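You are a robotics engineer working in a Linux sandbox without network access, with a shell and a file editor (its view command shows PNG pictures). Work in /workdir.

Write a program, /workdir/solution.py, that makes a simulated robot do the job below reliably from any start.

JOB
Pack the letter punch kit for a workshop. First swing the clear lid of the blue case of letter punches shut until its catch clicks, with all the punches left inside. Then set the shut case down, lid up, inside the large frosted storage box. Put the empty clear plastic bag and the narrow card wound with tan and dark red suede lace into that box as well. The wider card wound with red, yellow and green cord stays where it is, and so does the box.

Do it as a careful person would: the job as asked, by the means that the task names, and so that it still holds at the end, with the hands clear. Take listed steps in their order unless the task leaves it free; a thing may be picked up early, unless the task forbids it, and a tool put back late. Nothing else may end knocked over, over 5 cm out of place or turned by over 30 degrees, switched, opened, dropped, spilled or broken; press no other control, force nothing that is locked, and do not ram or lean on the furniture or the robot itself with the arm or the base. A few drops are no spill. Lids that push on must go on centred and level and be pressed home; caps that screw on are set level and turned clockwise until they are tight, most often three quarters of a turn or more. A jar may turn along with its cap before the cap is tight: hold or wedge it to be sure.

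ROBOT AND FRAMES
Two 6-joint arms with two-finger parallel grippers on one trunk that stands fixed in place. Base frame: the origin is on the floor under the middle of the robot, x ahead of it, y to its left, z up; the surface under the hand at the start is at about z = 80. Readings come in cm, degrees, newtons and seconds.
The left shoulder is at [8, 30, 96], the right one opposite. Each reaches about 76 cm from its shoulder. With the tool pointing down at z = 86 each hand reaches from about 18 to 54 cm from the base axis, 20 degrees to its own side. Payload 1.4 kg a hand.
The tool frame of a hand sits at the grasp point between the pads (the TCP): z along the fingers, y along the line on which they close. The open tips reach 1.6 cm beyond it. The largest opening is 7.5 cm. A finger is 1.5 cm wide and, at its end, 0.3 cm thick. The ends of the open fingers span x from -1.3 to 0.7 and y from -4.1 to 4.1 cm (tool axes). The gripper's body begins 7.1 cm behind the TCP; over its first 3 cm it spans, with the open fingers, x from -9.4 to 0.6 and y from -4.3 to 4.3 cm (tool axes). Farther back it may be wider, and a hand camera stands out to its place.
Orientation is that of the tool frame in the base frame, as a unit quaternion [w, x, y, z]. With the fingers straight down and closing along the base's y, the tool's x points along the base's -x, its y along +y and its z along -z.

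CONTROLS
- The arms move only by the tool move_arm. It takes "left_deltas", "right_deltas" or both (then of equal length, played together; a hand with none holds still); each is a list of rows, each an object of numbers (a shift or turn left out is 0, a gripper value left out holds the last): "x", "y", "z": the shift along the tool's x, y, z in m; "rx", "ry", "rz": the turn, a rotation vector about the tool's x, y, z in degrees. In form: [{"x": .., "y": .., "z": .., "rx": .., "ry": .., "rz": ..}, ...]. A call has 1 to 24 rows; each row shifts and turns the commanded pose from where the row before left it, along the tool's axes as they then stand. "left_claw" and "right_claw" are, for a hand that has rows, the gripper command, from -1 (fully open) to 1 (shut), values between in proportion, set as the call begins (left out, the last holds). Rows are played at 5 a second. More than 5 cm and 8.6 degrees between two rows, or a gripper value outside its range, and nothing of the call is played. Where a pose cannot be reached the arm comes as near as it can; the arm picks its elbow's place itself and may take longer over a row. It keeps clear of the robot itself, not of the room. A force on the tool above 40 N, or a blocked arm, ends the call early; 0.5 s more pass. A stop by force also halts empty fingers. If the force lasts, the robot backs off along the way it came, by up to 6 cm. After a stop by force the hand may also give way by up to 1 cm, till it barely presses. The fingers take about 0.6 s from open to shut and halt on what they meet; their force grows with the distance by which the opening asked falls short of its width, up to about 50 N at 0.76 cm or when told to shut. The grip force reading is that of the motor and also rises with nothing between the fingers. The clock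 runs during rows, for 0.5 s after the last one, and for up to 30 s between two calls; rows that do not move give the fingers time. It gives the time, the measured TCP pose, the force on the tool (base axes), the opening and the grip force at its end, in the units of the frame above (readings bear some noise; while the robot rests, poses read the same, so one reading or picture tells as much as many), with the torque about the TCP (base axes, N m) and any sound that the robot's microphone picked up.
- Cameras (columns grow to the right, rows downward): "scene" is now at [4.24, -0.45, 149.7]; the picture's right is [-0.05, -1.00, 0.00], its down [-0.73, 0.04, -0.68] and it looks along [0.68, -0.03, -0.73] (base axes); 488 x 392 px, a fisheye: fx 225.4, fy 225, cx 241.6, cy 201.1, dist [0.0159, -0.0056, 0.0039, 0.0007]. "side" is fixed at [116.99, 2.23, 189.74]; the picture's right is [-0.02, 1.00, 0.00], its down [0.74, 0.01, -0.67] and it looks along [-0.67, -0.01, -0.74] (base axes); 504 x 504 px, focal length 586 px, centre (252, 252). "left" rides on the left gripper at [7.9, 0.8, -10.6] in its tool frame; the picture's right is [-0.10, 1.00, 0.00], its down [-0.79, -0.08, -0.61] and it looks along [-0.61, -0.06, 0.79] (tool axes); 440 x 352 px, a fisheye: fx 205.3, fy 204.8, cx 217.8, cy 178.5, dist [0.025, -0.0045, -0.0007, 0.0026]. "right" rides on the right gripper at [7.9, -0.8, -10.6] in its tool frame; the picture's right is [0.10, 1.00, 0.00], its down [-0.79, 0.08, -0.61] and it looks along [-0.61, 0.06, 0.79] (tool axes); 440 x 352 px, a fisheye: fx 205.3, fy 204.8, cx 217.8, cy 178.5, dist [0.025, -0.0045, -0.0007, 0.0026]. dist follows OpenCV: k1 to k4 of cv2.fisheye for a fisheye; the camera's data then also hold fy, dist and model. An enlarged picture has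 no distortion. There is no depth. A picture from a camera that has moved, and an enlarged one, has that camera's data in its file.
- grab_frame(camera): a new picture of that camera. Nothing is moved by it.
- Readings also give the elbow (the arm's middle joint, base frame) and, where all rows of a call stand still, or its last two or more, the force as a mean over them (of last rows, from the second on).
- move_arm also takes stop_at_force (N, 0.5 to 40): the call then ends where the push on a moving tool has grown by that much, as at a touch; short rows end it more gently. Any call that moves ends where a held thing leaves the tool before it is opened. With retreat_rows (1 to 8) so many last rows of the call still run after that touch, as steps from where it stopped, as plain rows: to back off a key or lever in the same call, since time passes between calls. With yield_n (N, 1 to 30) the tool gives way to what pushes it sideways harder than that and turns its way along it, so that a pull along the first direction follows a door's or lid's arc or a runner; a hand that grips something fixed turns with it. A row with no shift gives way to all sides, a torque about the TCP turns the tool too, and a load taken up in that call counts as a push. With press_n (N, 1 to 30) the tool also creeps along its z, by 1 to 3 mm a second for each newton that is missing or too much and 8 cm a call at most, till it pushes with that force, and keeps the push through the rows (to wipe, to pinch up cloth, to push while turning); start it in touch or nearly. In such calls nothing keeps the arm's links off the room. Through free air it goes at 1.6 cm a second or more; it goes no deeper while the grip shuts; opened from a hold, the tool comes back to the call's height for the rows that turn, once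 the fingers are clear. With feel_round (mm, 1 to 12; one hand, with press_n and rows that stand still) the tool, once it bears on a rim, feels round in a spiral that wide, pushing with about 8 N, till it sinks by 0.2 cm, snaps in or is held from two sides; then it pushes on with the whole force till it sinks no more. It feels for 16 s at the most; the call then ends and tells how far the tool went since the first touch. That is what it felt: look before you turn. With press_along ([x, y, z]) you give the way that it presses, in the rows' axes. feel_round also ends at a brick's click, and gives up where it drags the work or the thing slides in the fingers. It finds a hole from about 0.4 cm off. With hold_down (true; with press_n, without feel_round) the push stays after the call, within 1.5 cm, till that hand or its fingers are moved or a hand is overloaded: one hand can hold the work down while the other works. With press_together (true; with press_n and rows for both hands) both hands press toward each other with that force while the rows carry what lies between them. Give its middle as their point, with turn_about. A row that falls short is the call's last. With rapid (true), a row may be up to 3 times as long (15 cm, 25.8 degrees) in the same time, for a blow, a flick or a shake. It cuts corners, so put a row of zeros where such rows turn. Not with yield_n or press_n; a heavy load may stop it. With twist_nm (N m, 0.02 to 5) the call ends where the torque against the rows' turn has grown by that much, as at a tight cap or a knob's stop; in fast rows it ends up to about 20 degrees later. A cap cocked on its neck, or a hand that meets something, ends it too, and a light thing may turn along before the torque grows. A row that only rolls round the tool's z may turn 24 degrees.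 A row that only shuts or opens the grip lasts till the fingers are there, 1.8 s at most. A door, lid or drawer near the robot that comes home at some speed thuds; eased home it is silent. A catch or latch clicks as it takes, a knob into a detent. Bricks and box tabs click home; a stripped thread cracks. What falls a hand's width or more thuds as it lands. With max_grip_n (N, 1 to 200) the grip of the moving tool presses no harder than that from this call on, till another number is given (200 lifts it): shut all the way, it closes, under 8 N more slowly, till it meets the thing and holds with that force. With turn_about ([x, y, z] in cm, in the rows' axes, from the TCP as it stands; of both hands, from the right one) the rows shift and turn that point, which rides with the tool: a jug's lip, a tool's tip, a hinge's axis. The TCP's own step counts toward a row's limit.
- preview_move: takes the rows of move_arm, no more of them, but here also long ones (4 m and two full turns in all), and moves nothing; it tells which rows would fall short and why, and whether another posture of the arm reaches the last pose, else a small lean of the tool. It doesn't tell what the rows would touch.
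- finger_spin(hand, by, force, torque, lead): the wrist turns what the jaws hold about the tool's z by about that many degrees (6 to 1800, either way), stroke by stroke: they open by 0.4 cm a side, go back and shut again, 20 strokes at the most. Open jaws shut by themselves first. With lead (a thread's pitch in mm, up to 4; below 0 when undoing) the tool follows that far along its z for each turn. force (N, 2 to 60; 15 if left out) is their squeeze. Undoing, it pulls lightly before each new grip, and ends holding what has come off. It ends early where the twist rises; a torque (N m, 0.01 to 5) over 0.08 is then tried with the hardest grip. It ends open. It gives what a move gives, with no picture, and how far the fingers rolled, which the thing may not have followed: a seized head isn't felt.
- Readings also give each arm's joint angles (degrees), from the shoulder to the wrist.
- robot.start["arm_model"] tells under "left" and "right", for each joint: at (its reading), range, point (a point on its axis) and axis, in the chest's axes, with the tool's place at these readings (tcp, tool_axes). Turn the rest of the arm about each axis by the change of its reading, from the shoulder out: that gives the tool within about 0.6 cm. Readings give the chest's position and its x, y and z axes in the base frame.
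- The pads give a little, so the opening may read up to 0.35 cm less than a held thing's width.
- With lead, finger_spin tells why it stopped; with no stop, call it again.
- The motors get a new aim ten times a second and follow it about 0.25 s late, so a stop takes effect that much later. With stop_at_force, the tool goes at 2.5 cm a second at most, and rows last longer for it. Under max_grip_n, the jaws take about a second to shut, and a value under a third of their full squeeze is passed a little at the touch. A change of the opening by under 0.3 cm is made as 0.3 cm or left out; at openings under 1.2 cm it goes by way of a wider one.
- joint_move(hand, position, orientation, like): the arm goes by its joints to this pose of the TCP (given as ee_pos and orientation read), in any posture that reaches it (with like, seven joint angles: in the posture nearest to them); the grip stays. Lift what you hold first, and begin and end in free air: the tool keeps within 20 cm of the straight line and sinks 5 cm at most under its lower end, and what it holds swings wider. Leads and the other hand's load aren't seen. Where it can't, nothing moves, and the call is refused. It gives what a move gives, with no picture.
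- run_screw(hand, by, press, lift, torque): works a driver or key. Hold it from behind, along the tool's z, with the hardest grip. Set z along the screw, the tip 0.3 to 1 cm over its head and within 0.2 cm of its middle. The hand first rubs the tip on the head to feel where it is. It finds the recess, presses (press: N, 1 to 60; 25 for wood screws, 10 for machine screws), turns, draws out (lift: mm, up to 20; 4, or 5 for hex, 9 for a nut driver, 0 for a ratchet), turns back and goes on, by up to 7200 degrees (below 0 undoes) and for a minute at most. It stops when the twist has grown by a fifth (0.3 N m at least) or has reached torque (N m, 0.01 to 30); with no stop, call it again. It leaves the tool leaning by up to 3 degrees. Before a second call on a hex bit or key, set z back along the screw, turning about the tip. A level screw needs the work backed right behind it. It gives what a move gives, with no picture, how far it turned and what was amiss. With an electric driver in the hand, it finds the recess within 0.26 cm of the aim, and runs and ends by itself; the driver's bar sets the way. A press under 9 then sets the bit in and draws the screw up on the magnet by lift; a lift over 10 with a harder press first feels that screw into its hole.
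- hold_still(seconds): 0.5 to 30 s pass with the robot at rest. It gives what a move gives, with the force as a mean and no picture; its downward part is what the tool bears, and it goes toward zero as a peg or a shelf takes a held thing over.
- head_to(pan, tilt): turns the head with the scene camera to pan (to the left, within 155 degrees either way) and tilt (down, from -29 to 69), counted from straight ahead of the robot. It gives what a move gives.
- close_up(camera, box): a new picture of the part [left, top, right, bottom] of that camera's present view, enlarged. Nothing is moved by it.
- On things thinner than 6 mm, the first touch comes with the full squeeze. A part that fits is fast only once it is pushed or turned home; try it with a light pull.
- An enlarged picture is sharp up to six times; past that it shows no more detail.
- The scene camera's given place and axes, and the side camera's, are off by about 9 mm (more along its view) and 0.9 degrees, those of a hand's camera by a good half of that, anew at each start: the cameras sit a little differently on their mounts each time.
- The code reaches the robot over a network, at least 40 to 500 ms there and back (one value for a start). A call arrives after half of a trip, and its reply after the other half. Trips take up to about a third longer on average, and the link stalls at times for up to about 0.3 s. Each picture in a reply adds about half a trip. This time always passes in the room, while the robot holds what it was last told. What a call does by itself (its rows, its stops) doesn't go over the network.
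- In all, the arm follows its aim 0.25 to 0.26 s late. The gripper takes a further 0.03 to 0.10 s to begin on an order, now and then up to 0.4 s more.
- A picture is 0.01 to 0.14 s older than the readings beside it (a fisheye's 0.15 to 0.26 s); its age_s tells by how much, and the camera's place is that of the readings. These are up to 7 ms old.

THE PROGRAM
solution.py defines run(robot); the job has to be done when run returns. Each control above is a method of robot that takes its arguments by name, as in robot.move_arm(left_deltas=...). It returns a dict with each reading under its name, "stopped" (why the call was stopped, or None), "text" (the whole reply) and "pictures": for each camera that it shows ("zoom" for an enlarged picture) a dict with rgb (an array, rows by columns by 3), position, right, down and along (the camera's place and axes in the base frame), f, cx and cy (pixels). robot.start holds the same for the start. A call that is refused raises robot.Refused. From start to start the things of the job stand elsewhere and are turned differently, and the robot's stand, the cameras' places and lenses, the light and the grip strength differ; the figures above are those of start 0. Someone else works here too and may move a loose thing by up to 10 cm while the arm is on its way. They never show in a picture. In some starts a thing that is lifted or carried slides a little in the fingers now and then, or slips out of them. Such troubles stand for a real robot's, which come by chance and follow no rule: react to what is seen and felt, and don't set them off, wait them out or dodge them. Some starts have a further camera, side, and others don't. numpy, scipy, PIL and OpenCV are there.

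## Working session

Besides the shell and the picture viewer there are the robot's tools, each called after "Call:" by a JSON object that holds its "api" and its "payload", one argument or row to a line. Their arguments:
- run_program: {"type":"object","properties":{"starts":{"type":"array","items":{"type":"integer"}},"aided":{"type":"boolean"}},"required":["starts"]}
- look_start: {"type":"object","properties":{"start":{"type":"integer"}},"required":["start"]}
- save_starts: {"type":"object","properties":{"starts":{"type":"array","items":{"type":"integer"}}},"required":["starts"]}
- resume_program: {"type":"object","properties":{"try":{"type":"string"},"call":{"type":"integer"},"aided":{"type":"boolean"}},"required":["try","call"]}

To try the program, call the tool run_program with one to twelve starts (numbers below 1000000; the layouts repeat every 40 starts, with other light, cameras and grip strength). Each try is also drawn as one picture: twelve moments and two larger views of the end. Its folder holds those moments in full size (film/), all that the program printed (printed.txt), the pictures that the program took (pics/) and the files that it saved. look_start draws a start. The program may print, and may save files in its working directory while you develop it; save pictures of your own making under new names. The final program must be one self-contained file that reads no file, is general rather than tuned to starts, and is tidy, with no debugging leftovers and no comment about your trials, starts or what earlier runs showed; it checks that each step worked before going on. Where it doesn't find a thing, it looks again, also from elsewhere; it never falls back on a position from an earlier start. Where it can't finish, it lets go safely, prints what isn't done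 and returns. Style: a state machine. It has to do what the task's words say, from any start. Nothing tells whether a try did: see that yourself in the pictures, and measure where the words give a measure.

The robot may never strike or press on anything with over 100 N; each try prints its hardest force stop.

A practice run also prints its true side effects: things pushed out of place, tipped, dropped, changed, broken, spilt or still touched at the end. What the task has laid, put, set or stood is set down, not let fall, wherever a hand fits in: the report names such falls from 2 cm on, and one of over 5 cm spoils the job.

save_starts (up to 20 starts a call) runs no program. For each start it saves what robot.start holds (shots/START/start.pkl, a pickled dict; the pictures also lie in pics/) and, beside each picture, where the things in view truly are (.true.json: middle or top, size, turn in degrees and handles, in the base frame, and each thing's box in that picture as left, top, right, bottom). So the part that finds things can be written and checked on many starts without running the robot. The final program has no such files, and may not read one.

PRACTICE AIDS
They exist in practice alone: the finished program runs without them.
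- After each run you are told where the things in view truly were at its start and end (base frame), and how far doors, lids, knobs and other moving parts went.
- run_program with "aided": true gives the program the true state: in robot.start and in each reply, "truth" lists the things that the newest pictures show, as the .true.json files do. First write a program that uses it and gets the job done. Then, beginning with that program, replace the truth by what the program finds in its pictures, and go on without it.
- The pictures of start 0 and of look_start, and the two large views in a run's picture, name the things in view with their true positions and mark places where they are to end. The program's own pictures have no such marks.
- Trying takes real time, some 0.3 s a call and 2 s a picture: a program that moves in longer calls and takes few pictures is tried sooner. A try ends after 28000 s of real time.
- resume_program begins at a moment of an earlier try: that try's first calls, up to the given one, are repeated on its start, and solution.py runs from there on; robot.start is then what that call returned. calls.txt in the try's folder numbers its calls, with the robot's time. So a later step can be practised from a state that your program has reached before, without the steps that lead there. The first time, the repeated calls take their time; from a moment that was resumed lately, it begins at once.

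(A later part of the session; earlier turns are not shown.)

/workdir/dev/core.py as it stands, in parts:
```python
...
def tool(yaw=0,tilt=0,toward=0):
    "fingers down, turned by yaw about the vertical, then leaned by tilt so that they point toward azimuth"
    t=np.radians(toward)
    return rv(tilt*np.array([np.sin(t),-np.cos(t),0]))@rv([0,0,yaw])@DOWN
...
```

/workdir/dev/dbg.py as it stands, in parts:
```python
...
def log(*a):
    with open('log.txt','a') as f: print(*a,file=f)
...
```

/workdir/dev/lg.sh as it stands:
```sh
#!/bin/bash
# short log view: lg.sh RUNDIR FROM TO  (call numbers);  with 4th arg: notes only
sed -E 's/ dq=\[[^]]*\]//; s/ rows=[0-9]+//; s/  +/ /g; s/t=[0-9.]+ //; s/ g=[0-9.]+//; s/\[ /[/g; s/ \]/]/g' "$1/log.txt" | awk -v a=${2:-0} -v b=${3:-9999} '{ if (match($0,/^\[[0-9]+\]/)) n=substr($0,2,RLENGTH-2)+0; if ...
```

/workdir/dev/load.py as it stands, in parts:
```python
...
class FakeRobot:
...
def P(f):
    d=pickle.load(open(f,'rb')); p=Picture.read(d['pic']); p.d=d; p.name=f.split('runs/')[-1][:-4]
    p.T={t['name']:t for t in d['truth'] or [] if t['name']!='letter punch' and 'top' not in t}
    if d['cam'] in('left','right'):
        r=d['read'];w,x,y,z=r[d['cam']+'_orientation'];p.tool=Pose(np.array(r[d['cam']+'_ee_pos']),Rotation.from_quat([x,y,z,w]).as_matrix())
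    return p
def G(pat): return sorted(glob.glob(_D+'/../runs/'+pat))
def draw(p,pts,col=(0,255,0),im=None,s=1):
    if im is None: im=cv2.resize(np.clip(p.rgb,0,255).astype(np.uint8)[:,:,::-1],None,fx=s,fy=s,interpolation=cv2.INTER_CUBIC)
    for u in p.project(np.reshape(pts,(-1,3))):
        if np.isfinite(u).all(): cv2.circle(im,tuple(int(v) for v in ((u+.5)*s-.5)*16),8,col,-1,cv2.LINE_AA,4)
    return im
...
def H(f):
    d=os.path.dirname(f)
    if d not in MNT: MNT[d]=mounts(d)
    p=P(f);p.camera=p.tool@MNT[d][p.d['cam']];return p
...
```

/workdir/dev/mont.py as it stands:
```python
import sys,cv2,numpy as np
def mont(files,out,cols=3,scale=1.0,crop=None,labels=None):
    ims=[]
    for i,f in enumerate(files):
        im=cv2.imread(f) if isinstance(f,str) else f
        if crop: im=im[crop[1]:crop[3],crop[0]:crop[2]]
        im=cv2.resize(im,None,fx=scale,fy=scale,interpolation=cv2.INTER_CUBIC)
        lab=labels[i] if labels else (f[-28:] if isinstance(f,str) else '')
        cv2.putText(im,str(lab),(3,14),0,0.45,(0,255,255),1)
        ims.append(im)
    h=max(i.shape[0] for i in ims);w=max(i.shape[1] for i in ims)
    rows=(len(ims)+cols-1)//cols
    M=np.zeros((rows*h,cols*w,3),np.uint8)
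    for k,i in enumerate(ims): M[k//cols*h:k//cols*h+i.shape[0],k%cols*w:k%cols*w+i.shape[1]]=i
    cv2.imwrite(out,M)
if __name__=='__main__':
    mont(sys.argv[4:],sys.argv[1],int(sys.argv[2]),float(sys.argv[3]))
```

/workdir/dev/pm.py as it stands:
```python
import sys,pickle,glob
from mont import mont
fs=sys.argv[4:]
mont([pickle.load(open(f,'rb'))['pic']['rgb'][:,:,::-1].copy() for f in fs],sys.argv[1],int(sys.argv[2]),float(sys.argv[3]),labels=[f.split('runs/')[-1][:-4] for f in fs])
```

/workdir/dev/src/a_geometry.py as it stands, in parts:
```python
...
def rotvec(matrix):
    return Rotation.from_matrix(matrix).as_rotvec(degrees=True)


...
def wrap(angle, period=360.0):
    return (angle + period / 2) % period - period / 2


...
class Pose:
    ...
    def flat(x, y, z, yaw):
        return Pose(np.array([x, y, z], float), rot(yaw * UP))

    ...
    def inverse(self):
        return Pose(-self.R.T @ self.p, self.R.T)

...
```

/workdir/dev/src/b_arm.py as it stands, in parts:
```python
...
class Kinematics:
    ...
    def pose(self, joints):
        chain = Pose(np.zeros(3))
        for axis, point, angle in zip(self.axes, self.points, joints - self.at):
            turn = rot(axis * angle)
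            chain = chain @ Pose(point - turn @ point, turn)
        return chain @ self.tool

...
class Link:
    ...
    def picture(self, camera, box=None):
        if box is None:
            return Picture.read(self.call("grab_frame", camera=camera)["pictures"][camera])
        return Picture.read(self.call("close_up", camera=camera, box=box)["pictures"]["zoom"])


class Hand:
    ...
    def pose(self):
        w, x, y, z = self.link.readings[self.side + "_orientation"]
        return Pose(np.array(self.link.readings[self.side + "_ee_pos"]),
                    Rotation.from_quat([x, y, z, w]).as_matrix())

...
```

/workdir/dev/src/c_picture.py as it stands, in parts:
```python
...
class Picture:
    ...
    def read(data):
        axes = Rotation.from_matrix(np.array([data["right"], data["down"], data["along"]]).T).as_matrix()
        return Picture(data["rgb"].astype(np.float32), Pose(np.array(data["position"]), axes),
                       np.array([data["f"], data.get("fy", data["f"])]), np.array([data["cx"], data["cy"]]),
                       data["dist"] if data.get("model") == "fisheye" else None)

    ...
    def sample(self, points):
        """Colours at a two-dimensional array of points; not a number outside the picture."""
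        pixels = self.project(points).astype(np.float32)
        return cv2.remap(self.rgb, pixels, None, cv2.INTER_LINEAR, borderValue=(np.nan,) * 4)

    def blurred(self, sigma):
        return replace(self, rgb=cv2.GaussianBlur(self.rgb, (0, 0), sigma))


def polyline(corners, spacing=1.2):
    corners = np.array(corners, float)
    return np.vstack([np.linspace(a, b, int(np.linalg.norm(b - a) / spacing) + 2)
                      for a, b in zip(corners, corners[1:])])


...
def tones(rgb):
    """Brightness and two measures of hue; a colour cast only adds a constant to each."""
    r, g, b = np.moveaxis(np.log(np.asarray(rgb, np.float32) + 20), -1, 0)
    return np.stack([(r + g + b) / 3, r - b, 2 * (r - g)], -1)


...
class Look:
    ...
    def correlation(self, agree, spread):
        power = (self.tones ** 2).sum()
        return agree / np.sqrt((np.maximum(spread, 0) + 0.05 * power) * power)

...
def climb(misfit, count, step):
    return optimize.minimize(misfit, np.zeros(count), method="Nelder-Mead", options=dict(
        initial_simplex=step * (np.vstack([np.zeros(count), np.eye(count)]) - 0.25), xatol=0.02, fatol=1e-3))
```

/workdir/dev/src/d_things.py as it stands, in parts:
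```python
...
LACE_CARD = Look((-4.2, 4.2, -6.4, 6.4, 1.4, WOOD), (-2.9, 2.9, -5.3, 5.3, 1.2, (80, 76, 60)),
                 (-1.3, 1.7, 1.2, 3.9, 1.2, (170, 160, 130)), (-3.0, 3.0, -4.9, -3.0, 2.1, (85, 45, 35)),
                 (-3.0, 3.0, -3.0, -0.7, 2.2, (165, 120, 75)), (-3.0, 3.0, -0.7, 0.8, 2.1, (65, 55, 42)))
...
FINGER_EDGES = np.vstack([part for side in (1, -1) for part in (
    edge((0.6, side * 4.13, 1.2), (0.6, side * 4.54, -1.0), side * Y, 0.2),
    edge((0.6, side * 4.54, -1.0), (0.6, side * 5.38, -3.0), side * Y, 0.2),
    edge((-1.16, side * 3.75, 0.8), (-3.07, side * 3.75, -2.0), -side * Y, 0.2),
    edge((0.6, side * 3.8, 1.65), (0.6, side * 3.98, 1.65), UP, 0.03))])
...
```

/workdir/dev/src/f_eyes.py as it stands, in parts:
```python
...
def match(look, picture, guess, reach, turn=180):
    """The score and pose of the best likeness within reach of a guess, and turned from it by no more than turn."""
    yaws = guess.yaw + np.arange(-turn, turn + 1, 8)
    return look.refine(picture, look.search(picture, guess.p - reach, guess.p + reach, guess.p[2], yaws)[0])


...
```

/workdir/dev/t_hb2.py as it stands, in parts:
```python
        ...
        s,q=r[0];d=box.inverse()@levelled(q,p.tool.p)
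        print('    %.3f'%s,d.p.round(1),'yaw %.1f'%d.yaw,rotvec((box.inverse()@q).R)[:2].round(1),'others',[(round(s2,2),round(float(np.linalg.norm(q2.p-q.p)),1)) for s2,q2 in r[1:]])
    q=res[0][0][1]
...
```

```bash
cd /workdir; W=170 dev/lg.sh runs/013_start14 173 999 n | grep -vE "^ > (box|case|bag|card|film) [0-9]" | grep -vE "hand (label|wide)" | head -90
```

```text
[173] TRUTH punch case lid [[42.6, 8.7, 84.7], -0.0] letter punch case [[42.5, 8.7, 81.4], -91.0, 0]
 > plan case 0.43 0.43
== SIGHT_BOX
 > hand box 0.77 <39.24 -20.02 80.42 y29.1>
== APPROACH case left src [41.7 9.6 80.] -2 tgt [35.3 -12.6 80.3] 27 box tilt 15
 > hand case 0.78 <43.04 7.34 80.00 y0.7>
== ALIGN
 > align 4.20 -0.57 [-0.57 -0.47 -2.23] [0.07 0.77 -0.72]
 > align 2.70 -0.08 [-0.08 0.1 -1.08] [-0.01 -0.14 -0.24]
 > align 1.60 -0.10 [-0.1 0.17 -0.95] [-0.08 -0.08 -0.2]
 > align 0.80 0.01 [0.01 0.15 -0.15] [-0.09 -0.15 -0.21]
== GRASP
 > grasped [-0.06 0.92 3.47]
== CARRY
[199] TRUTH punch case lid [[35.7, -11.8, 96.4], 0.1] letter punch case [[36.0, -12.1, 93.2], -62.0, 8]
 > box moved 0.82 0.82 <38.16 -18.08 80.11 y27.8>
 > held case 0.78 <0.10 0.24 0.06 y0.0 t[-0.5 -1.3]>
== SET_DOWN
[201] left p=[36.84, -15.15, 89.2] lag=[1.11 -1.43 -9.3] [8.2 7. 0.4] F=[-1.7, 2.3, -6.2] w=7.14 ["left hand out of reach, approached as far as the arm can: row 10 (row 1
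== RECOVER
== CARRY
[205] TRUTH punch case lid [[42.6, 8.2, 98.2], 0.1] letter punch case [[42.4, 8.2, 94.9], -91.0, 2] frosted storage box [[39.1, -17.1, 85.2], 117.0, 0]
 > held case 0.82 <0.03 -0.02 -0.02 y-0.1 t[-0. -0.7]>
== SET_DOWN
[208] TRUTH punch case lid [[42.8, 8.8, 88.6], 0.1] letter punch case [[42.4, 7.0, 85.9], -91.0, 34] frosted storage box [[38.8, -18.0, 85.2], 119.0, 0]
 > held case 0.31 <0.22 -0.28 0.10 y0.9 t[-8.8 -0.9]>
 > set down [0.85 -0.57 -0.12]
== RELEASE
== SURVEY
[220] TRUTH punch case lid [[42.8, 8.3, 84.7], -0.0] letter punch case [[42.6, 8.2, 81.4], -91.0, 0]
 > plan case 0.60 0.60
== SIGHT_BOX
 > hand box 0.76 <38.27 -18.77 80.42 y29.1>
== APPROACH case left src [41.8 9.1 80.] -2 tgt [40.1 -22.4 80.3] 33 box tilt 40
 > hand case 0.66 <43.19 7.48 80.00 y0.9>
== ALIGN
 > align 4.20 -0.69 [-0.67 -0.29 -2.12] [-0.26 0.67 -0.84]
 > align 2.70 -0.13 [-0.11 0.12 -0.96] [0.02 -0.76 -0.28]
 > align 1.60 -0.05 [-0.03 0.11 -0.89] [-0.48 -0.74 -0.43]
 > align 0.80 0.01 [0.02 0.12 -0.17] [-0.16 -0.62 -0.51]
== GRASP
 > grasped [-0.09 0.89 3.29]
== CARRY
[247] TRUTH punch case lid [[40.6, -21.2, 94.5], 0.1] letter punch case [[40.7, -21.4, 91.3], -55.0, 3] frosted storage box [[38.5, -18.0, 85.2], 120.0, 0] copper wire re
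 > box moved 0.71 0.71 <36.71 -16.75 80.56 y28.1>
 > held case 0.50 <-0.14 0.16 -0.13 y-0.1 t[-0. 1.8]>
== SET_DOWN
[251] TRUTH punch case lid [[41.0, -21.6, 85.7], 0.1] letter punch case [[40.9, -21.5, 82.4], -55.0, 4]
 > held case 0.53 <-0.17 0.12 -0.14 y-0.1 t[-0.6 2.1]>
 > set down [0.5 -0.88 1.1]
== RELEASE
[261] left p=[41.39, -24.29, 88.64] lag=[0.24 0.23 3.67] [-0.2 0.9 0.5] F=[-2.1, 2.1, 1.3] w=7.49 ['left hand out of reach, approached as far as the arm can: row 6 (row 6
== SURVEY
[265] TRUTH punch case lid [[42.4, -23.8, 85.1], -0.0] letter punch case [[42.2, -24.0, 81.8], -56.0, 0] frosted storage box [[38.5, -18.1, 85.2], 120.0, 0]
 > plan bag 1.37 1.37
== SIGHT_BOX
 > hand box 0.73 <37.84 -18.91 80.51 y30.6>
== APPROACH bag left src [41.8 29.2 80.] 0 tgt [32.9 -9.6 80.3] -152 box tilt 10
[276] TRUTH copper ring [[62.2, 54.5, 80.7], -90.0, 0] gold ring [[65.6, 53.6, 80.7], -90.0, 0] ring dish [[64.0, 55.0, 80.8], -90.0, 0] silver ring [[64.8, 56.8, 80.7], 
 > hand bag 0.79 <43.87 28.11 80.00 y0.0>
== ALIGN
 > hand bag 0.74 <43.71 27.82 80.00 y0.0>
 > align 5.00 0.12 [-0.12 0.02 -0.55] [0.18 0.57 -0.03]
== GRASP
 > grasped [0.02 0.03 1.95]
== CARRY
[292] TRUTH clear cord bag [[34.9, -11.1, 99.3], 103.3]
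 > box moved 0.82 0.82 <36.81 -16.81 80.22 y28.4>
== SET_DOWN
 > set down [-0.07 0.04 -0.03]
== RELEASE
== SURVEY
[303] TRUTH clear cord bag [[34.5, -10.5, 82.1], 85.3]
 > plan card 0.52 1.01
== APPROACH card left src [35.1 56.2 80.] 103 tgt [37. 15. 80.] -30 table tilt 15
[309] TRUTH silver display tray [[64.5, 68.5, 80.4], -86.0, 0] spray bottle [[61.5, 82.5, 93.5], -90.0, 0] spray bottle trigger [[61.5, 86.2, 102.5], -0.0]
 > hand card 0.76 <35.72 56.75 80.00 y106.9>
== ALIGN
[312] TRUTH sponge [[71.5, 82.5, 81.6], 83.2]
 > hand card 0.75 <35.27 56.72 80.00 y106.8>
 > align 4.20 0.12 [-0.54 -0.03 -3.48] [-0.46 0.85 -0.02]
 > hand card 0.72 <35.10 56.72 80.00 y107.4>
 > align 1.60 0.18 [-0.34 0.08 -0.02] [-0.12 0.21 0.43]
== GRASP
 > grasped [0.16 -1.13 2.03]
== CARRY
[324] TRUTH suede lace card [[38.2, 16.4, 95.7], -33.0, 3]
 > held card 0.34 <-0.14 0.09 0.00 y-2.0>
== SET_DOWN
[327] TRUTH suede lace card [[38.1, 16.3, 83.9], -34.0, 3]
```

```bash
cd /workdir; W=170 dev/lg.sh runs/013_start13 0 999 n | grep -vE "^ > (box|case|bag|card|film) [0-9]" | grep -vE "hand (label|wide)" | grep -vE "^== (ALIGN|CARRY|SURVEY|RELEASE|SIGHT)" | head -90
```

```text
== PREPARE
[4] TRUTH punch case lid [[44.1, 10.0, 85.7], 105.0] letter punch case [[37.3, 10.0, 81.4], -90.0, 0] clear cord bag [[37.5, 29.0, 81.2], 84.6] frosted storage box [[37.5
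== SHUT_LID
 > hand case 0.76 <37.27 10.63 80.00 y-1.7>
[24] left p=[36.01, 13.95, 87.06] lag=[0.23 0.13 -1.79] [-0.5 -0.4 -0.2] F=[0.0, 0.6, 2.0] w=0.0 ['heard: click']
[28] TRUTH punch case lid [[37.5, 10.0, 84.7], -0.0]
 > plan case 0.46 0.71
== APPROACH case left src [37.8 10.8 80.] 0 tgt [37. 12. 80.] 165 table tilt 15
[35] TRUTH polishing cloth [[61.8, 11.0, 81.3], 82.2] rouge cloth [[62.4, 11.5, 81.3], 81.4] silver chain spool [[73.1, 11.8, 82.9], -90.0, 0] gold chain spool [[72.4, 19
 > hand case 0.66 <37.34 10.69 80.00 y-1.0>
 > align 4.20 -0.21 [-0.3 -0.76 -2.12] [-0.04 0.95 -0.91]
 > align 2.70 0.03 [-0.01 -0.07 -1.16] [-0.25 0.34 0.17]
 > align 1.60 0.08 [0.05 0.02 -0.83] [-0.29 0.29 0.31]
 > align 0.80 0.13 [0.12 -0. -0.15] [-0.45 0.76 0.41]
 > align 0.65 0.12 [0.12 -0. -0.1] [-0.42 1.34 0.28]
 > align 0.50 0.17 [0.17 -0.04 0.1] [-0.89 1.16 0.35]
== GRASP
 > grasped [0.25 -0.13 3.39]
[54] left p=[37.37, 10.56, 92.69] lag=[0.06 0.64 10.13] [0.7 0.3 0.4] F=[0.5, -0.1, -0.3] w=0.0 stopped in row 7 (left hand): the held thing left the tool; the commanded 
== RECOVER
[59] TRUTH punch case lid [[36.0, 11.0, 84.7], -0.0] letter punch case [[35.9, 10.9, 81.4], -90.0, 0]
 > plan case 0.74 0.74
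 > hand box 0.91 <38.85 -20.51 80.02 y-1.4>
== APPROACH case right src [36.4 11.7 80.] 0 tgt [37.8 -13. 80.3] 0 box tilt 25
 > hand case 0.90 <36.09 10.71 80.00 y-2.0>
 > align 4.20 -0.30 [0.22 -0.04 -2.28] [-0.13 1.27 -0.65]
 > align 2.70 0.05 [-0.13 0.05 -1.25] [0.07 1.75 0.23]
 > align 1.60 -0.11 [0.06 0.16 -0.56] [-0.2 3.82 0.39]
 > align 0.80 -0.01 [-0.03 0.07 -0.45] [-0.42 3.98 0.16]
== GRASP
[82] TRUTH letter punch case [[35.9, 11.0, 81.4], -90.0, 0]
 > align 4.20 0.14 [-0.23 0.23 -2.06] [-0.25 0.06 0.63]
 > align 2.70 0.11 [-0.19 0.14 -1.56] [0.19 0.21 0.35]
 > align 1.60 -0.03 [-0.05 -0.11 -1.16] [-0.04 1.38 -0.07]
 > align 0.80 -0.11 [0.11 -0.06 0.04] [-1.06 2.21 -0.05]
 > align 0.65 -0.15 [0.15 -0.01 0.02] [-0.52 3.41 0.03]
 > align 0.50 -0.16 [0.17 -0.03 0.08] [-0.61 2.99 -0.02]
== GRASP
 > grasped [0.18 0.95 3.52]
[101] TRUTH punch case lid [[38.7, -14.2, 99.5], 0.1] letter punch case [[38.5, -14.2, 96.3], -90.0, 1]
 > box moved 0.85 0.85 <37.50 -19.15 80.39 y-0.1>
 > held case 0.68 <0.01 0.24 -0.09 y0.1 t[2. 0.1]>
== SET_DOWN
[105] TRUTH punch case lid [[38.7, -16.2, 87.5], 0.1] letter punch case [[38.7, -16.2, 84.3], -90.0, 2]
 > held case 0.67 <-0.01 0.00 -0.01 y0.1 t[-0. 0.]>
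 > set down [0.11 -0.07 -0.05]
[114] right p=[39.04, -13.5, 83.88] lag=[-1.06 -0.89 0.32] [-1.8 2.5 -0.9] F=[-0.3, -0.1, -0.8] w=7.51 ["right hand out of reach, approached as far as the arm can: row 1 
[119] TRUTH punch case lid [[39.2, -14.1, 85.1], -0.0] letter punch case [[39.1, -14.1, 81.8], -91.0, 0]
 > plan bag 0.30 1.13
== APPROACH bag left src [37.8 29.2 80.] 0 tgt [34. 6. 80.] 90 table tilt 15
[127] TRUTH copper ring [[57.2, 54.5, 80.7], -90.0, 0] gold ring [[60.6, 53.6, 80.7], -90.0, 0] ring dish [[59.0, 55.0, 80.8], -90.0, 0] silver ring [[59.8, 56.8, 80.7], 
 > hand bag 0.64 <37.25 27.86 80.00 y0.0>
 > hand bag 0.50 <38.03 26.32 80.00 y0.0>
 > align 5.00 -0.20 [-0.2 -0.63 -0.41] [-0.3 0.53 -0.31]
== GRASP
 > grasped [-0.08 -0.11 2.03]
== SET_DOWN
 > set down [0.02 0.01 0.2]
[152] TRUTH clear cord bag [[33.0, 6.7, 81.4], 85.3]
 > plan bag 1.84 1.84
 > hand box 0.68 <37.91 -20.40 80.06 y-1.8>
== APPROACH bag right src [34. 8. 80.] 75 tgt [37.9 -28.4 80.3] 0 box tilt 30
[162] TRUTH leather cord card [[73.0, 1.6, 81.7], -90.0, 0]
 > hand bag 0.66 <34.50 6.63 80.00 y0.0>
 > hand bag 0.73 <34.60 6.43 80.00 y0.0>
 > align 5.00 -0.28 [0.4 -0.4 -0.07] [0.21 -0.1 0.16]
== GRASP
 > grasped [0.05 -0.4 2.22]
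[179] TRUTH clear cord bag [[38.4, -28.3, 100.3], 104.5]
 > box moved 0.84 0.84 <37.45 -19.10 80.77 y0.2>
== SET_DOWN
 > set down [0.03 0.08 0.13]
[191] TRUTH clear cord bag [[37.6, -28.5, 82.2], 86.2]
 > plan card 0.11 0.96
== APPROACH card left src [28.5 49.7 80.] 160 tgt [31. 18. 80.] 0 table tilt 15
[197] TRUTH silver display tray [[59.5, 68.5, 80.4], -86.0, 0] spray bottle [[56.5, 82.5, 93.5], -90.0, 0] spray bottle trigger [[56.5, 86.2, 102.5], -0.0]
 > hand card 0.71 <27.95 48.24 80.00 y157.0>
 > hand card 0.70 <28.16 48.18 80.00 y156.1>
 > align 4.20 -0.49 [0.18 -0.8 -3.01] [-0.19 0.64 -1.55]
 > hand card 0.69 <28.21 48.18 80.00 y156.4>
 > align 1.60 -0.00 [-0.02 -0.06 -0.03] [0.06 0.1 0.51]
== GRASP
 > grasped [-0.02 -0.95 1.76]
[208] left p=[28.45, 48.83, 93.68] lag=[0.04 0.43 12.29] [-0.4 0.1 0.3] F=[1.4, 1.0, -0.1] w=4.0 stopped in row 8 (left hand): the held thing left the tool; the commanded
== RECOVER
[212] TRUTH suede lace card [[27.9, 48.6, 81.2], 152.0, 0]
 > plan card 0.11 0.96
== APPROACH card left src [27.9 49.3 80.] 156 tgt [31. 18. 80.] 0 table tilt 15
 > hand card 0.71 <27.36 47.86 80.00 y153.2>
 > hand card 0.68 <27.60 47.81 80.00 y152.2>
```

```bash
cd /workdir/dev; cat > t_stale.py <<'E'
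from load import *
for d in G('013_start*'):
    M={}
    for f in sorted(glob.glob(d+'/p*_left.pkl')+glob.glob(d+'/p*_right.pkl')):
        p=P(f);m=p.tool.inverse()@p.camera
        M.setdefault(p.d['cam'],m)
        t=p.camera@M[p.d['cam']].inverse()
        e=t.p-p.tool.p;a=rotvec(t.R@p.tool.R.T)
        if np.linalg.norm(e)>0.12: print(p.name,e.round(2),a.round(1),p.d['read']['clock'],p.d['pic'].get('age_s'))
E
python3 t_stale.py | head -60; W=220 ./lg.sh ../runs/013_start3 0 999 | grep -n "hand card" | head -30
```

```text
013_start10/p019_left [-0.09  0.24 -0.02] [0.  0.1 0. ] 37.9 0.205
013_start10/p020_left [-0.09  0.24 -0.02] [0.  0.1 0. ] 37.9 0.192
013_start10/p038_right [-0.02  0.1   0.06] [ 0.1 -0.  -0.1] 82.1 0.25
013_start10/p043_right [-0.04  0.11  0.1 ] [ 0.1  0.  -0.1] 85.9 0.237
013_start10/p045_right [-0.01  0.11  0.08] [ 0.  -0.  -0.1] 87.4 0.26
013_start10/p047_right [-0.02  0.1   0.07] [ 0.1  0.1 -0. ] 88.9 0.259
013_start10/p049_right [-0.02  0.11  0.06] [ 0.1 -0.1 -0. ] 90.2 0.248
013_start10/p071_right [-0.04  0.13  0.04] [0.  0.1 0.1] 136.9 0.254
013_start10/p072_right [-0.05  0.13  0.04] [0.  0.1 0.1] 136.9 0.257
013_start10/p074_right [-0.07  0.18  0.04] [ 0.1  0.  -0. ] 139.1 0.229
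013_start10/p076_right [-0.07  0.18  0.02] [ 0.1 -0.  -0. ] 140.5 0.228
013_start10/p078_right [-0.03  0.15  0.06] [ 0.1 -0.1 -0.1] 142.0 0.25
013_start10/p080_right [-0.05  0.11  0.08] [ 0.1  0.  -0. ] 143.5 0.239
013_start10/p154_right [-0.05  0.11  0.02] [ 0.1  0.1 -0.1] 280.9 0.232
013_start10/p156_right [0.08 0.1  0.06] [ 0.  -0.1  0. ] 285.5 0.242
013_start10/p190_left [-0.2   0.06 -0.04] [-0.   0.1 -0.1] 352.7 0.218
013_start10/p191_left [-0.2   0.06 -0.04] [-0.   0.1 -0.1] 352.7 0.211
013_start10/p193_left [-0.22  0.06  0.  ] [0.  0.1 0.1] 354.9 0.2
013_start10/p195_left [-0.23  0.07  0.02] [-0.1  0.   0.1] 356.6 0.209
013_start10/p203_left [-0.17  0.2  -0.01] [ 0.   0.1 -0. ] 370.7 0.199
013_start10/p206_left [-0.15  0.22 -0.08] [0.  0.1 0. ] 375.2 0.19
013_start10/p225_right [-0.04  0.12  0.01] [ 0.1 -0.  -0. ] 411.4 0.256
013_start10/p227_right [-0.06  0.22  0.08] [ 0.2 -0.1  0.1] 415.7 0.26
013_start10/p228_right [-0.06  0.22  0.08] [ 0.2 -0.1  0.1] 415.7 0.243
013_start10/p232_right [-0.06  0.11  0.05] [ 0.  -0.1 -0. ] 419.9 0.231
013_start10/p241_right [-0.03  0.14  0.03] [ 0.  -0.  -0.1] 434.1 0.228
013_start10/p244_right [-0.06  0.11  0.04] [ 0.2  0.  -0. ] 438.9 0.242
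013_start13/p019_left [-0.17  0.09  0.02] [-0.  -0.2  0.1] 36.1 0.22
013_start13/p020_left [-0.16  0.11  0.03] [-0.  -0.2  0.1] 36.1 0.22
013_start13/p035_left [-0.18  0.15  0.01] [-0.2 -0.2 -0. ] 71.9 0.225
013_start13/p036_left [-0.18  0.15  0.01] [-0.2 -0.2 -0. ] 71.9 0.215
013_start13/p038_left [-0.18  0.17  0.02] [-0.2 -0.3  0. ] 73.8 0.246
013_start13/p040_left [-0.14  0.13 -0.01] [-0.1 -0.3  0.1] 75.6 0.22
013_start13/p042_left [-0.15  0.17  0.05] [-0.1 -0.2  0.1] 77.1 0.238
013_start13/p044_left [-0.14  0.17  0.01] [-0.2 -0.2  0.1] 78.6 0.236
013_start13/p046_left [-0.15  0.18  0.03] [-0.2 -0.2  0.1] 79.9 0.221
013_start13/p048_left [-0.18  0.16 -0.03] [-0.1 -0.2  0.1] 81.2 0.219
013_start13/p127_left [-0.13  0.16 -0.02] [-0.1 -0.3  0.1] 202.0 0.244
013_start13/p129_left [-0.15  0.13  0.03] [-0.2 -0.3  0.1] 203.9 0.218
013_start13/p233_left [-0.14  0.16  0.02] [-0.1 -0.2  0.1] 398.8 0.245
013_start13/p236_left [-0.15  0.17  0.  ] [-0.2 -0.2  0. ] 403.1 0.233
013_start14/p019_left [ 0.1  -0.19  0.06] [-0.1 -0.1  0.1] 41.1 0.216
013_start14/p020_left [ 0.1  -0.19  0.06] [-0.1 -0.1  0.1] 41.1 0.22
013_start14/p035_left [ 0.02 -0.25  0.08] [ 0. -0.  0.] 81.2 0.214
013_start14/p037_left [-0.04 -0.26  0.06] [-0.   0.1  0. ] 84.8 0.212
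013_start14/p038_left [-0.04 -0.26  0.06] [-0.   0.1  0. ] 84.8 0.217
013_start14/p040_left [-0.02 -0.24  0.1 ] [-0.1  0.1  0. ] 87.8 0.216
013_start14/p042_left [-0.05 -0.23  0.06] [-0.   0.1  0.1] 90.0 0.204
013_start14/p044_left [-0.03 -0.26  0.07] [-0.1  0.1  0. ] 92.0 0.236
013_start14/p046_left [-0.01 -0.24  0.07] [-0.   0.1  0.1] 94.1 0.227
013_start14/p056_left [ 0.04 -0.25  0.11] [-0.2  0.1  0. ] 110.3 0.231
013_start14/p061_left [-0.03 -0.22  0.04] [-0.   0.   0.1] 121.2 0.235
013_start14/p064_left [-0.01 -0.24  0.06] [-0.1  0.   0. ] 126.3 0.23
013_start14/p084_left [ 0.05 -0.24  0.06] [-0.1  0.1 -0. ] 169.4 0.205
013_start14/p086_left [-0.03 -0.26  0.02] [0.  0.1 0.1] 173.2 0.204
013_start14/p087_left [-0.03 -0.26  0.02] [0.  0.1 0.1] 173.2 0.219
013_start14/p089_left [-0.02 -0.22  0.06] [0.  0.2 0. ] 176.2 0.214
013_start14/p091_left [ 0.01 -0.25  0.07] [-0.1  0.   0.1] 178.4 0.207
013_start14/p093_left [-0.04 -0.23  0.07] [-0.   0.   0.1] 180.5 0.208
013_start14/p095_left [-0.02 -0.25  0.07] [-0.   0.   0.1] 182.5 0.233
193: > hand card 0.73 <50.08 23.79 80.00 y66.5>
197: > hand card 0.71 <49.60 23.71 80.00 y65.7>
200: > hand card 0.68 <49.54 23.54 80.00 y65.9>
252: > hand card 0.71 <43.19 12.68 80.00 y-46.0>
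255: > hand card 0.69 <42.80 12.44 80.00 y-46.6>
258: > hand card 0.67 <42.45 12.29 80.00 y-47.8>
313: > hand card 0.69 <42.32 16.19 80.00 y-49.8>
316: > hand card 0.39 <46.10 18.10 80.00 y-65.0>
340: > hand card 0.69 <42.33 16.23 80.00 y-49.8>
343: > hand card 0.35 <45.80 21.13 80.00 y-43.3>
367: > hand card 0.69 <42.39 16.28 80.00 y-49.9>
370: > hand card 0.40 <46.26 18.41 80.00 y-64.7>
395: > hand card 0.69 <42.29 16.24 80.00 y-50.6>
398: > hand card 0.39 <46.02 18.16 80.00 y-65.2>
422: > hand card 0.69 <42.31 16.27 80.00 y-50.5>
425: > hand card 0.35 <45.69 21.10 80.00 y-44.4>
```

```bash
cd /workdir/dev; python3 t_stale.py | grep start3 | tail -22; W=250 ./lg.sh ../runs/013_start3 0 999 | sed -n 305,320p; grep -n "^\[25[0-9]\]\|^\[26[0-9]\]" ../runs/013_start3/log.txt | cut -c1-250 | head
```

```text
013_start3/p138_left [ 0.23  0.06 -0.01] [ 0.1  0.2 -0.1] 278.8 0.183
013_start3/p139_left [ 0.23  0.06 -0.01] [ 0.1  0.2 -0.1] 278.8 0.19
013_start3/p141_left [ 0.21  0.04 -0.03] [ 0.2  0.2 -0.1] 281.6 0.19
013_start3/p143_left [0.21 0.04 0.01] [0.3 0.2 0. ] 283.6 0.169
013_start3/p153_left [ 0.18 -0.17 -0.03] [ 0.3 -0.2  0. ] 302.1 0.186
013_start3/p156_left [ 0.15 -0.15 -0.03] [ 0.3 -0.2 -0. ] 306.6 0.182
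013_start3/p178_left [0.11 0.06 0.01] [-0.1  0.1 -0. ] 363.2 0.173
013_start3/p179_left [0.11 0.06 0.01] [-0.1  0.1 -0.1] 363.2 0.177
013_start3/p183_left [0.09 0.08 0.01] [-0.   0.1 -0.1] 368.3 0.198
013_start3/p195_left [0.1  0.07 0.05] [ 0.1  0.2 -0. ] 387.1 0.193
013_start3/p222_right [0.14 0.07 0.49] [ 0.7 -0.5 -0. ] 440.5 0.206
013_start3/p241_right [-0.12 -0.23 -0.56] [-0.6  0.5 -0. ] 491.9 0.215
013_start3/p260_right [ 0.1  -0.05  0.23] [ 0.3 -0.2 -0.1] 544.4 0.201
013_start3/p279_right [0.1  0.05 0.3 ] [ 0.5 -0.3  0. ] 597.7 0.198
013_start3/p298_right [-0.05 -0.14 -0.39] [-0.3  0.3  0. ] 650.6 0.195
== SIGHT_BOX
[215] right p=[27.92, -44.22, 98.71] lag=[23.92 9.77 -0.24] [-0.8 0.2 89.] w=7.48 
[216] right p=[38.45, -51.42, 97.35] lag=[10.32 -6.91 -1.22] [-0.8 -0.2 88.9] w=7.48 
[217] pic right TRUTH hammer [[62.5, -75.0, 81.6], -90.0, 0]
 > hand box 0.64 <37.04 -56.63 80.48 y-11.1>
== APPROACH card right src [43.6 12.7 80.] -42 tgt [39.7 -43.7 80.3] -11 box tilt 25
[218] right p=[42.67, 11.31, 96.29] lag=[3.73 62.79 -0.71] [30.8 -14.2 -35.1] w=7.48 
 > hand wide 0.72 <42.34 16.11 80.00 y-48.6>
 > hand card 0.69 <42.32 16.19 80.00 y-49.8>
[221] right p=[41.14, 15.22, 88.93] lag=[-1.11 4.01 -7.07] [-4.6 4.7 -7.7] w=7.48 
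== ALIGN
 > hand card 0.39 <46.10 18.10 80.00 y-65.0>
== SURVEY
[223] right p=[40.97, 14.74, 95.06] lag=[0.18 -0.16 7.01] [7.7 -6.5 -0.2] w=7.48 
[224] right p=[29.61, -25.74, 98.92] lag=[-11.18 -40.64 2.92] [-18.8 32.1 -28.8] w=7.48 
[225] right p=[3.95, -53.95, 99.04] lag=[-25.6 -27.91 0.04] [-0.2 -0.4 -104.4] w=7.48 
424:[250] pic scene [363, 169, 432, 235]
426:[251] pic scene [168, 164, 240, 229]
433:[252] t=528.3 right rows=6 p=[3.72, -53.42, 98.77] lag=[-0.02  0.07 -0.03] [ 0.2 -0.  -0.1] dq=[-0.1 -0.   0.1  0.1  0.   0. ] F=[-0.2, -2.1, 0.7] w=7.48 g=0.0  
435:[253] t=532.0 right rows=15 p=[27.91, -44.48, 98.66] lag=[24.17  9.01 -0.14] [-0.5 -0.1 88.9] dq=[ 65.8   4.6  -4.7  -0.2   0.2 -23. ] F=[-4.5, 1.6, -2.6] w=7.48 g=0.1  
436:[254] t=535.7 right rows=15 p=[38.84, -51.6, 97.34] lag=[10.7  -7.11 -1.23] [-0.4 -0.1 89. ] dq=[  2.1  15.7 -17.1   1.1   0.  -86.9] F=[-3.5, 1.1, -1.4] w=7.48 g=0.1  
437:[255] pic right 
440:[256] t=541.4 right rows=20 p=[42.49, 10.81, 96.77] lag=[ 3.49 62.32 -0.23] [ 30.8 -13.9 -35.6] dq=[ 75.4  21.  -29.3 -25.    0.4 111.9] F=[-3.0, -5.0, -0.8] w=7.48 g=0.0  
441:[257] pic right 
443:[258] pic right [193, 0, 329, 123]
445:[259] t=544.4 right rows=8 p=[41.44, 15.21, 89.46] lag=[-0.8   3.98 -6.54] [-4.1  4.7 -7.7] dq=[  3.8  22.9 -30.   13.9   4.8  10.5] F=[-4.3, -7.4, 0.7] w=7.48 g=0.1  
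```

```bash
cd /workdir/dev; ls ../runs/013_start3 | head -20; ls ../runs/013_start3/film; grep -o "suede lace card \[\[[^]]*\][^]]*\]" ../runs/013_start3/log.txt | tail -3; python3 pm.py view/a.png 3 1.2 ../runs/013_start3/p219_right.pkl ../runs/013_start3/p220_right.pkl ../runs/013_start3/p222_right.pkl; python3 - <<'E'
from load import *
for n in (219,222,241):
    p=P(f'../runs/013_start3/p{n}_right.pkl'); print(p.d['read']['right_joint angles'],p.d['read']['right_ee_pos'],p.d['read']['right_elbow'],p.d['read']['right_ft_force'])
r=FakeRobot(3); print(r.start['arm_model']['right'])
E
```

```text
calls.txt
film
film.png
log.txt
p004_left.pkl
p005_left.pkl
p009_right.pkl
p010_right.pkl
p012_scene.pkl
p013_scene.pkl
p014_scene.pkl
p015_scene.pkl
p019_right.pkl
p020_right.pkl
p028_scene.pkl
p029_scene.pkl
p030_scene.pkl
p031_scene.pkl
p035_right.pkl
p038_right.pkl
00_0s.png
01_36s.png
02_60s.png
03_100s.png
04_146s.png
05_193s.png
06_242s.png
07_331s.png
08_451s.png
09_555s.png
10_608s.png
11_673s.png
suede lace card [[42.6, 12.0, 81.2], -43.0, 0]
suede lace card [[42.6, 12.1, 81.2], -43.0, 0]
suede lace card [[42.5, 12.1, 81.2], -43.0, 0]
[48.6, 45.7, 0.0, 48.2, 52.9, 90.7, 0.2] [42.67, 11.31, 96.29] [19.79, -14.32, 114.51] [-4.7, -5.8, -2.8]
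[52.9, 65.8, 0.0, 25.1, 63.2, 95.6, 11.5] [41.14, 15.22, 88.93] [21.7, -9.2, 106.79] [-7.4, -11.3, -0.8]
[52.7, 68.4, 0.0, 18.4, 66.1, 95.4, 11.5] [41.49, 15.57, 89.69] [22.09, -8.91, 105.71] [-4.6, -4.9, 0.9]
{'at': [-0.17, 26.83, 0.0, 93.21, 59.59, 90.52, 0.56], 'range': [[-148.0, 173.0], [-88.0, 118.0], [0.0, 0.0], [2.0, 175.0], [-88.0, 88.0], [2.0, 178.0], [-118.0, 118.0]], 'point': [[6.0, -30.0, -4.09], [8.0, -30.0, 0.0], [8.0, -30.0, 0.0], [19.91, -30.04, 23.56], [44.13, -30.11, 16.49], [48.13, -30.12, 9.11], [44.2, -30.14, 5.56]], 'axis': [[0.0, 0.0, 1.0], [0.0029, 1.0, 0.0], [0.0, 0.0, 0.0], [0.0029, 1.0, 0.0], [0.0029, 1.0, 0.0], [-1.0, 0.0029, -0.0066], [0.0065, -0.0092, -0.9999]], 'slides': [False, False, False, False, False, False, False], 'tcp': [39.89, -30.21, -7.57], 'tool_axes': [[-0.9999, 0.0127, -0.0066], [0.0127, 0.9999, -0.0091], [0.0065, -0.0092, -0.9999]]}
```

View /workdir/dev/view/a.png

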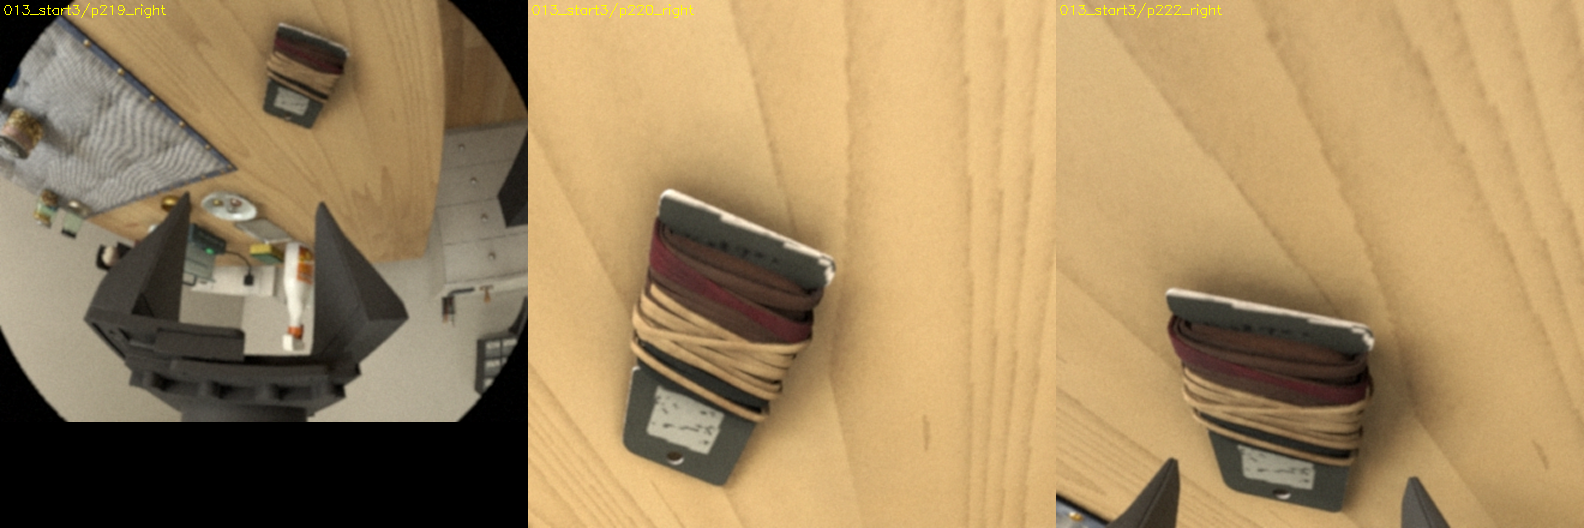

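```bash
cd /workdir/dev; cat > t_c3.py <<'E'
from load import *
def refine4(look,picture,pose):
    smooth = picture.blurred(0.15 * picture.focal[0] / np.linalg.norm(pose.p - picture.camera.p))
    ray=pose.p-picture.camera.p; ray/=abs(ray[2])
    def moved(c): return (pose @ Pose.flat(c[0], c[1], 0.0, 8 * c[2])).moved(ray*c[3])
    def misfit(change):
        seen = tones(smooth.sample(moved(change)(look.points)[None]))[0]
        seen = np.nan_to_num(seen - np.nan_to_num(seen).sum(0) / max(np.isfinite(seen[:, 0]).sum(), 1))
        return -look.correlation((seen * look.tones).sum(), (seen ** 2).sum())
    fit = climb(misfit, 4, 0.5)
    return -float(fit.fun), moved(fit.x)
for d in G('013_start*'):
  L=open(d+'/log.txt').read().split('\n')
  for i,l in enumerate(L):
    if l.startswith('   > hand card'):
        n=int(L[i-1][1:L[i-1].index(']')]); f=glob.glob(f'{d}/p{n:03d}_*.pkl')[0]
        p=H(f); T=p.T.get('suede lace card')
        if T is None: continue
        tp=Pose.flat(*T['centre'][:2],80,T['yaw'])
        res=[]
        for z in (78,80,82,84):
            g=Pose.flat(*T['centre'][:2],z,T['yaw'])
            s,q=match(LACE_CARD,p,g,6,24); res.append(refine4(LACE_CARD,p,q))
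        s,q=max(res,key=lambda r:r[0])
        j=p.d['read'][p.d['cam']+'_joint angles']
        print(p.name,'tcp z %.1f elbow %.0f'%(p.tool.p[2],j[3]),'score %.2f'%s,'err',(q.p-tp.p).round(1),'yaw %.1f'%wrap(q.yaw-tp.yaw),'r=%.0f'%np.hypot(p.tool.p[0]-6,abs(p.tool.p[1]-(30 if p.d['cam']=='left' else -30))))
E
python3 t_c3.py
```

```text
013_start10/p191_left tcp z 96.3 elbow 89 score 0.73 err [ 0.7 -0.  -0.8] yaw 2.3 r=36
013_start10/p193_left tcp z 88.9 elbow 102 score 0.71 err [ 0.5  0.2 -0.7] yaw 2.8 r=37
013_start10/p195_left tcp z 85.3 elbow 107 score 0.68 err [ 0.4  0.4 -0.5] yaw 3.0 r=36
013_start10/p228_right tcp z 96.4 elbow 52 score 0.73 err [-0.8  0.2 -2.6] yaw -0.0 r=51
013_start10/p230_right tcp z 88.8 elbow 64 score 0.71 err [-0.4  0.7 -2.4] yaw 0.2 r=50
013_start10/p232_right tcp z 85.2 elbow 67 score 0.66 err [-0.3  0.8 -2.3] yaw -0.3 r=50
013_start13/p198_left tcp z 96.4 elbow 103 score 0.73 err [-0.4 -0.5 -1. ] yaw 2.2 r=31
013_start13/p200_left tcp z 88.5 elbow 120 score 0.73 err [-0.2 -0.4 -0.8] yaw 2.0 r=30
013_start13/p202_left tcp z 85.6 elbow 124 score 0.72 err [-0.1 -0.4 -0.7] yaw 2.6 r=30
013_start13/p219_left tcp z 96.1 elbow 105 score 0.73 err [-0.4 -0.5 -0.9] yaw 1.1 r=30
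013_start13/p221_left tcp z 88.6 elbow 122 score 0.71 err [-0.1 -0.4 -0.8] yaw 1.6 r=29
013_start13/p223_left tcp z 85.5 elbow 126 score 0.71 err [-0.  -0.3 -0.7] yaw 1.7 r=29
013_start13/p260_right tcp z 96.4 elbow 48 score 0.74 err [-0.2  0.7 -1.8] yaw -1.2 r=50
013_start13/p262_right tcp z 88.2 elbow 72 score 0.69 err [ 0.1  1.1 -1.5] yaw -1.2 r=50
013_start13/p264_right tcp z 86.0 elbow 75 score 0.65 err [ 0.1  1.4 -1.4] yaw -1.5 r=50
013_start14/p310_left tcp z 96.5 elbow 78 score 0.77 err [0.6 1.1 0. ] yaw 2.8 r=40
013_start14/p312_left tcp z 89.0 elbow 90 score 0.75 err [ 0.2  1.1 -0.1] yaw 2.9 r=41
013_start14/p314_left tcp z 85.6 elbow 95 score 0.73 err [-0.1  1.1  0.1] yaw 3.1 r=41
013_start14/p349_right tcp z 96.4 elbow 47 score 0.72 err [-0.1  2.1 -0.8] yaw 2.7 r=54
013_start14/p351_right tcp z 88.5 elbow 44 score 0.71 err [ 0.1  1.7 -0.6] yaw 2.3 r=55
013_start14/p353_right tcp z 84.6 elbow 52 score 0.65 err [ 0.1  1.8 -0.5] yaw 1.9 r=55
013_start3/p139_left tcp z 96.3 elbow 53 score 0.74 err [ 1.3  0.1 -0.2] yaw -2.2 r=46
013_start3/p141_left tcp z 87.8 elbow 72 score 0.72 err [0.7 0.1 0. ] yaw -2.9 r=46
013_start3/p143_left tcp z 85.4 elbow 79 score 0.69 err [0.4 0.  0.2] yaw -3.1 r=45
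013_start3/p179_left tcp z 96.1 elbow 70 score 0.75 err [ 0.7 -0.4 -1.7] yaw -4.9 r=41
013_start3/p181_left tcp z 88.7 elbow 86 score 0.75 err [ 0.6 -0.3 -1.5] yaw -4.7 r=41
013_start3/p183_left tcp z 85.5 elbow 91 score 0.72 err [ 0.5 -0.4 -1.4] yaw -4.6 r=40
013_start3/p220_right tcp z 96.3 elbow 48 score 0.72 err [-0.6  3.6  0.9] yaw -5.2 r=55
013_start3/p222_right tcp z 88.9 elbow 25 score 0.68 err [-1.   3.3  4.4] yaw -8.1 r=57
013_start3/p239_right tcp z 96.7 elbow 48 score 0.72 err [-0.6  3.6  0.9] yaw -5.1 r=55
013_start3/p241_right tcp z 89.7 elbow 18 score 0.66 err [-0.3  4.   4.7] yaw -7.0 r=58
013_start3/p258_right tcp z 96.8 elbow 50 score 0.72 err [-0.6  3.6  1. ] yaw -5.2 r=55
013_start3/p260_right tcp z 89.5 elbow 21 score 0.68 err [-0.6  3.6  4.4] yaw -7.5 r=57
013_start3/p277_right tcp z 96.4 elbow 49 score 0.72 err [-0.6  3.5  0.9] yaw -5.9 r=55
013_start3/p279_right tcp z 89.2 elbow 26 score 0.68 err [-1.   3.3  4.4] yaw -8.5 r=57
013_start3/p296_right tcp z 96.8 elbow 49 score 0.72 err [-0.6  3.5  0.9] yaw -5.4 r=55
013_start3/p298_right tcp z 90.1 elbow 21 score 0.66 err [-0.4  4.   4.7] yaw -8.0 r=58
```

```bash
cd /workdir/dev; cat > t_c4.py <<'E'
exec(open('t_c3.py').read().split("for d in G")[0])
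ims=[]
for f in ['013_start10/p232_right','013_start3/p222_right','013_start14/p314_left']:
    p=H(G(f+'.pkl')[0]);T=p.T['suede lace card']
    res=[]
    for z in (78,80,82,84):
        g=Pose.flat(*T['centre'][:2],z,T['yaw'])
        s,q=match(LACE_CARD,p,g,6,24); res.append(refine4(LACE_CARD,p,q))
    s,q=max(res,key=lambda r:r[0])
    s0,q0=match(LACE_CARD,p,Pose.flat(*T['centre'][:2],80,T['yaw']),6,24)
    print(f,s,q.p,s0,q0.p,T)
    o=polyline([(-3.25,-5.55,1.2),(3.25,-5.55,1.2),(3.25,5.55,1.2),(-3.25,5.55,1.2),(-3.25,-5.55,1.2)],0.3)
    im=draw(p,q(o),(0,255,0),s=1.3);im=draw(p,q0(o),(0,0,255),im=im,s=1.3)
    im=draw(p,p.tool(FINGER_EDGES[:,0]),(255,0,0),im=im,s=1.3)
    ims.append(im)
h=max(i.shape[0] for i in ims)
cv2.imwrite('view/a.png',np.hstack([np.pad(i,((0,h-i.shape[0]),(0,0),(0,0))) for i in ims]))
E
python3 t_c4.py; W=200 ./lg.sh ../runs/013_start10 228 246
```

```text
013_start10/p232_right 0.6586454872030578 [42.41150796  8.31671086 77.68976724] 0.5415312704266992 [42.54567707  5.70972013 80.        ] {'name': 'suede lace card', 'centre': [42.7, 7.5, 81.2], 'size': [6.5, 11.1, 2.4], 'yaw': -3.0, 'tilt': 0, 'foot_top_z': [80.0, 82.4]}
013_start3/p222_right 0.6760802047065955 [41.62709586 15.3440996  84.41239027] 0.38925535857723437 [46.09822839 18.12240725 80.        ] {'name': 'suede lace card', 'centre': [42.6, 12.0, 81.2], 'size': [6.5, 11.1, 2.4], 'yaw': -43.0, 'tilt': 0, 'foot_top_z': [80.0, 82.4]}
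013_start14/p314_left 0.7272524744028049 [35.0337075  56.70669471 80.07525627] 0.7189759738635254 [35.09821501 56.71986535 80.        ] {'name': 'suede lace card', 'centre': [35.1, 55.6, 81.2], 'size': [6.5, 11.1, 2.4], 'yaw': 104.0, 'tilt': 0, 'foot_top_z': [80.0, 82.4]}
 > hand card 0.65 <42.01 6.13 80.00 y-0.4>
[229] right p=[42.2, 5.09, 88.84] lag=[-0.9 -1.12 -7.16] [-4. 3.3 1.1] w=7.46 
== ALIGN
 > hand card 0.60 <42.35 6.08 80.00 y-0.9>
 > align 4.20 -0.12 [0.11 -0.01 -3.39] [-0.25 0.98 -0.45]
[231] right p=[42.25, 5.07, 85.25] lag=[0.25 -0.06 -2.8] [-0.2 0.1 -0.1] w=7.46 
 > hand card 0.54 <42.55 5.72 80.00 y-1.6>
 > align 1.60 -0.29 [0.28 -0.35 0.2] [0.17 -0.13 -1.]
== GRASP
[233] right p=[42.34, 4.95, 84.25] lag=[0.2 -0.17 -0.41] [0.2 -0.7 0.2] w=7.46 
[234] right p=[42.41, 4.85, 83.21] lag=[0.13 -0.1 -0.35] [0.2 -0.7 0.2] w=7.46 
[235] right p=[42.53, 4.77, 82.12] lag=[0.15 -0.06 -0.34] [0.3 -0.6 0.1] w=7.46 
[236] right p=[42.39, 4.65, 81.85] lag=[-0.05 -0.12 0.49] [0.2 -0.4 0.1] w=5.94 
 > grasped [-0.13 -1.07 1.85]
== CARRY
[237] right p=[42.28, 4.54, 95.17] lag=[-0.16 -0.23 13.81] [1.7 -2.1 0.] w=5.94 
[238] right p=[42.28, 4.51, 95.94] lag=[-0.16 -0.26 -0.06] [-0.9 0.7 0.1] w=5.94 
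[239] right p=[44.72, -31.81, 96.35] lag=[2.28 -36.58 -0.48] [-3.8 -3.8 12.2] w=5.9 
[240] pic scene [265, 133, 425, 251] TRUTH suede lace card [[44.6, -30.4, 95.1], 8.0, 7]
 > box moved 0.73 0.73 <46.65 -38.62 80.27 y11.2>
 > held card 0.31 <-0.85 -1.02 -0.00 y5.4>
== SET_DOWN
[242] right p=[44.79, -31.77, 85.99] lag=[0.2 -0.19 -10.84] [0.2 5.3 0.2] w=5.9 
[243] right p=[44.69, -31.68, 84.42] lag=[0.1 -0.1 -0.96] [-0.2 -0.4 -0.2] w=5.9 
[244] pic right [156, 154, 274, 210] TRUTH clear cord bag [[43.8, -29.8, 81.1], 83.7] suede lace card [[44.5, -30.4, 83.1], 8.0, 2]
 > held card 0.42 <0.84 -0.89 0.00 y-14.5>
[245] right p=[44.54, -31.62, 83.39] lag=[0.16 -0.22 -0.37] [0. -0.6 0.3] w=5.9 
[246] right p=[44.55, -31.64, 83.14] lag=[0.23 -0.3 0.3] [0. -0.8 0.1] w=5.9 
```

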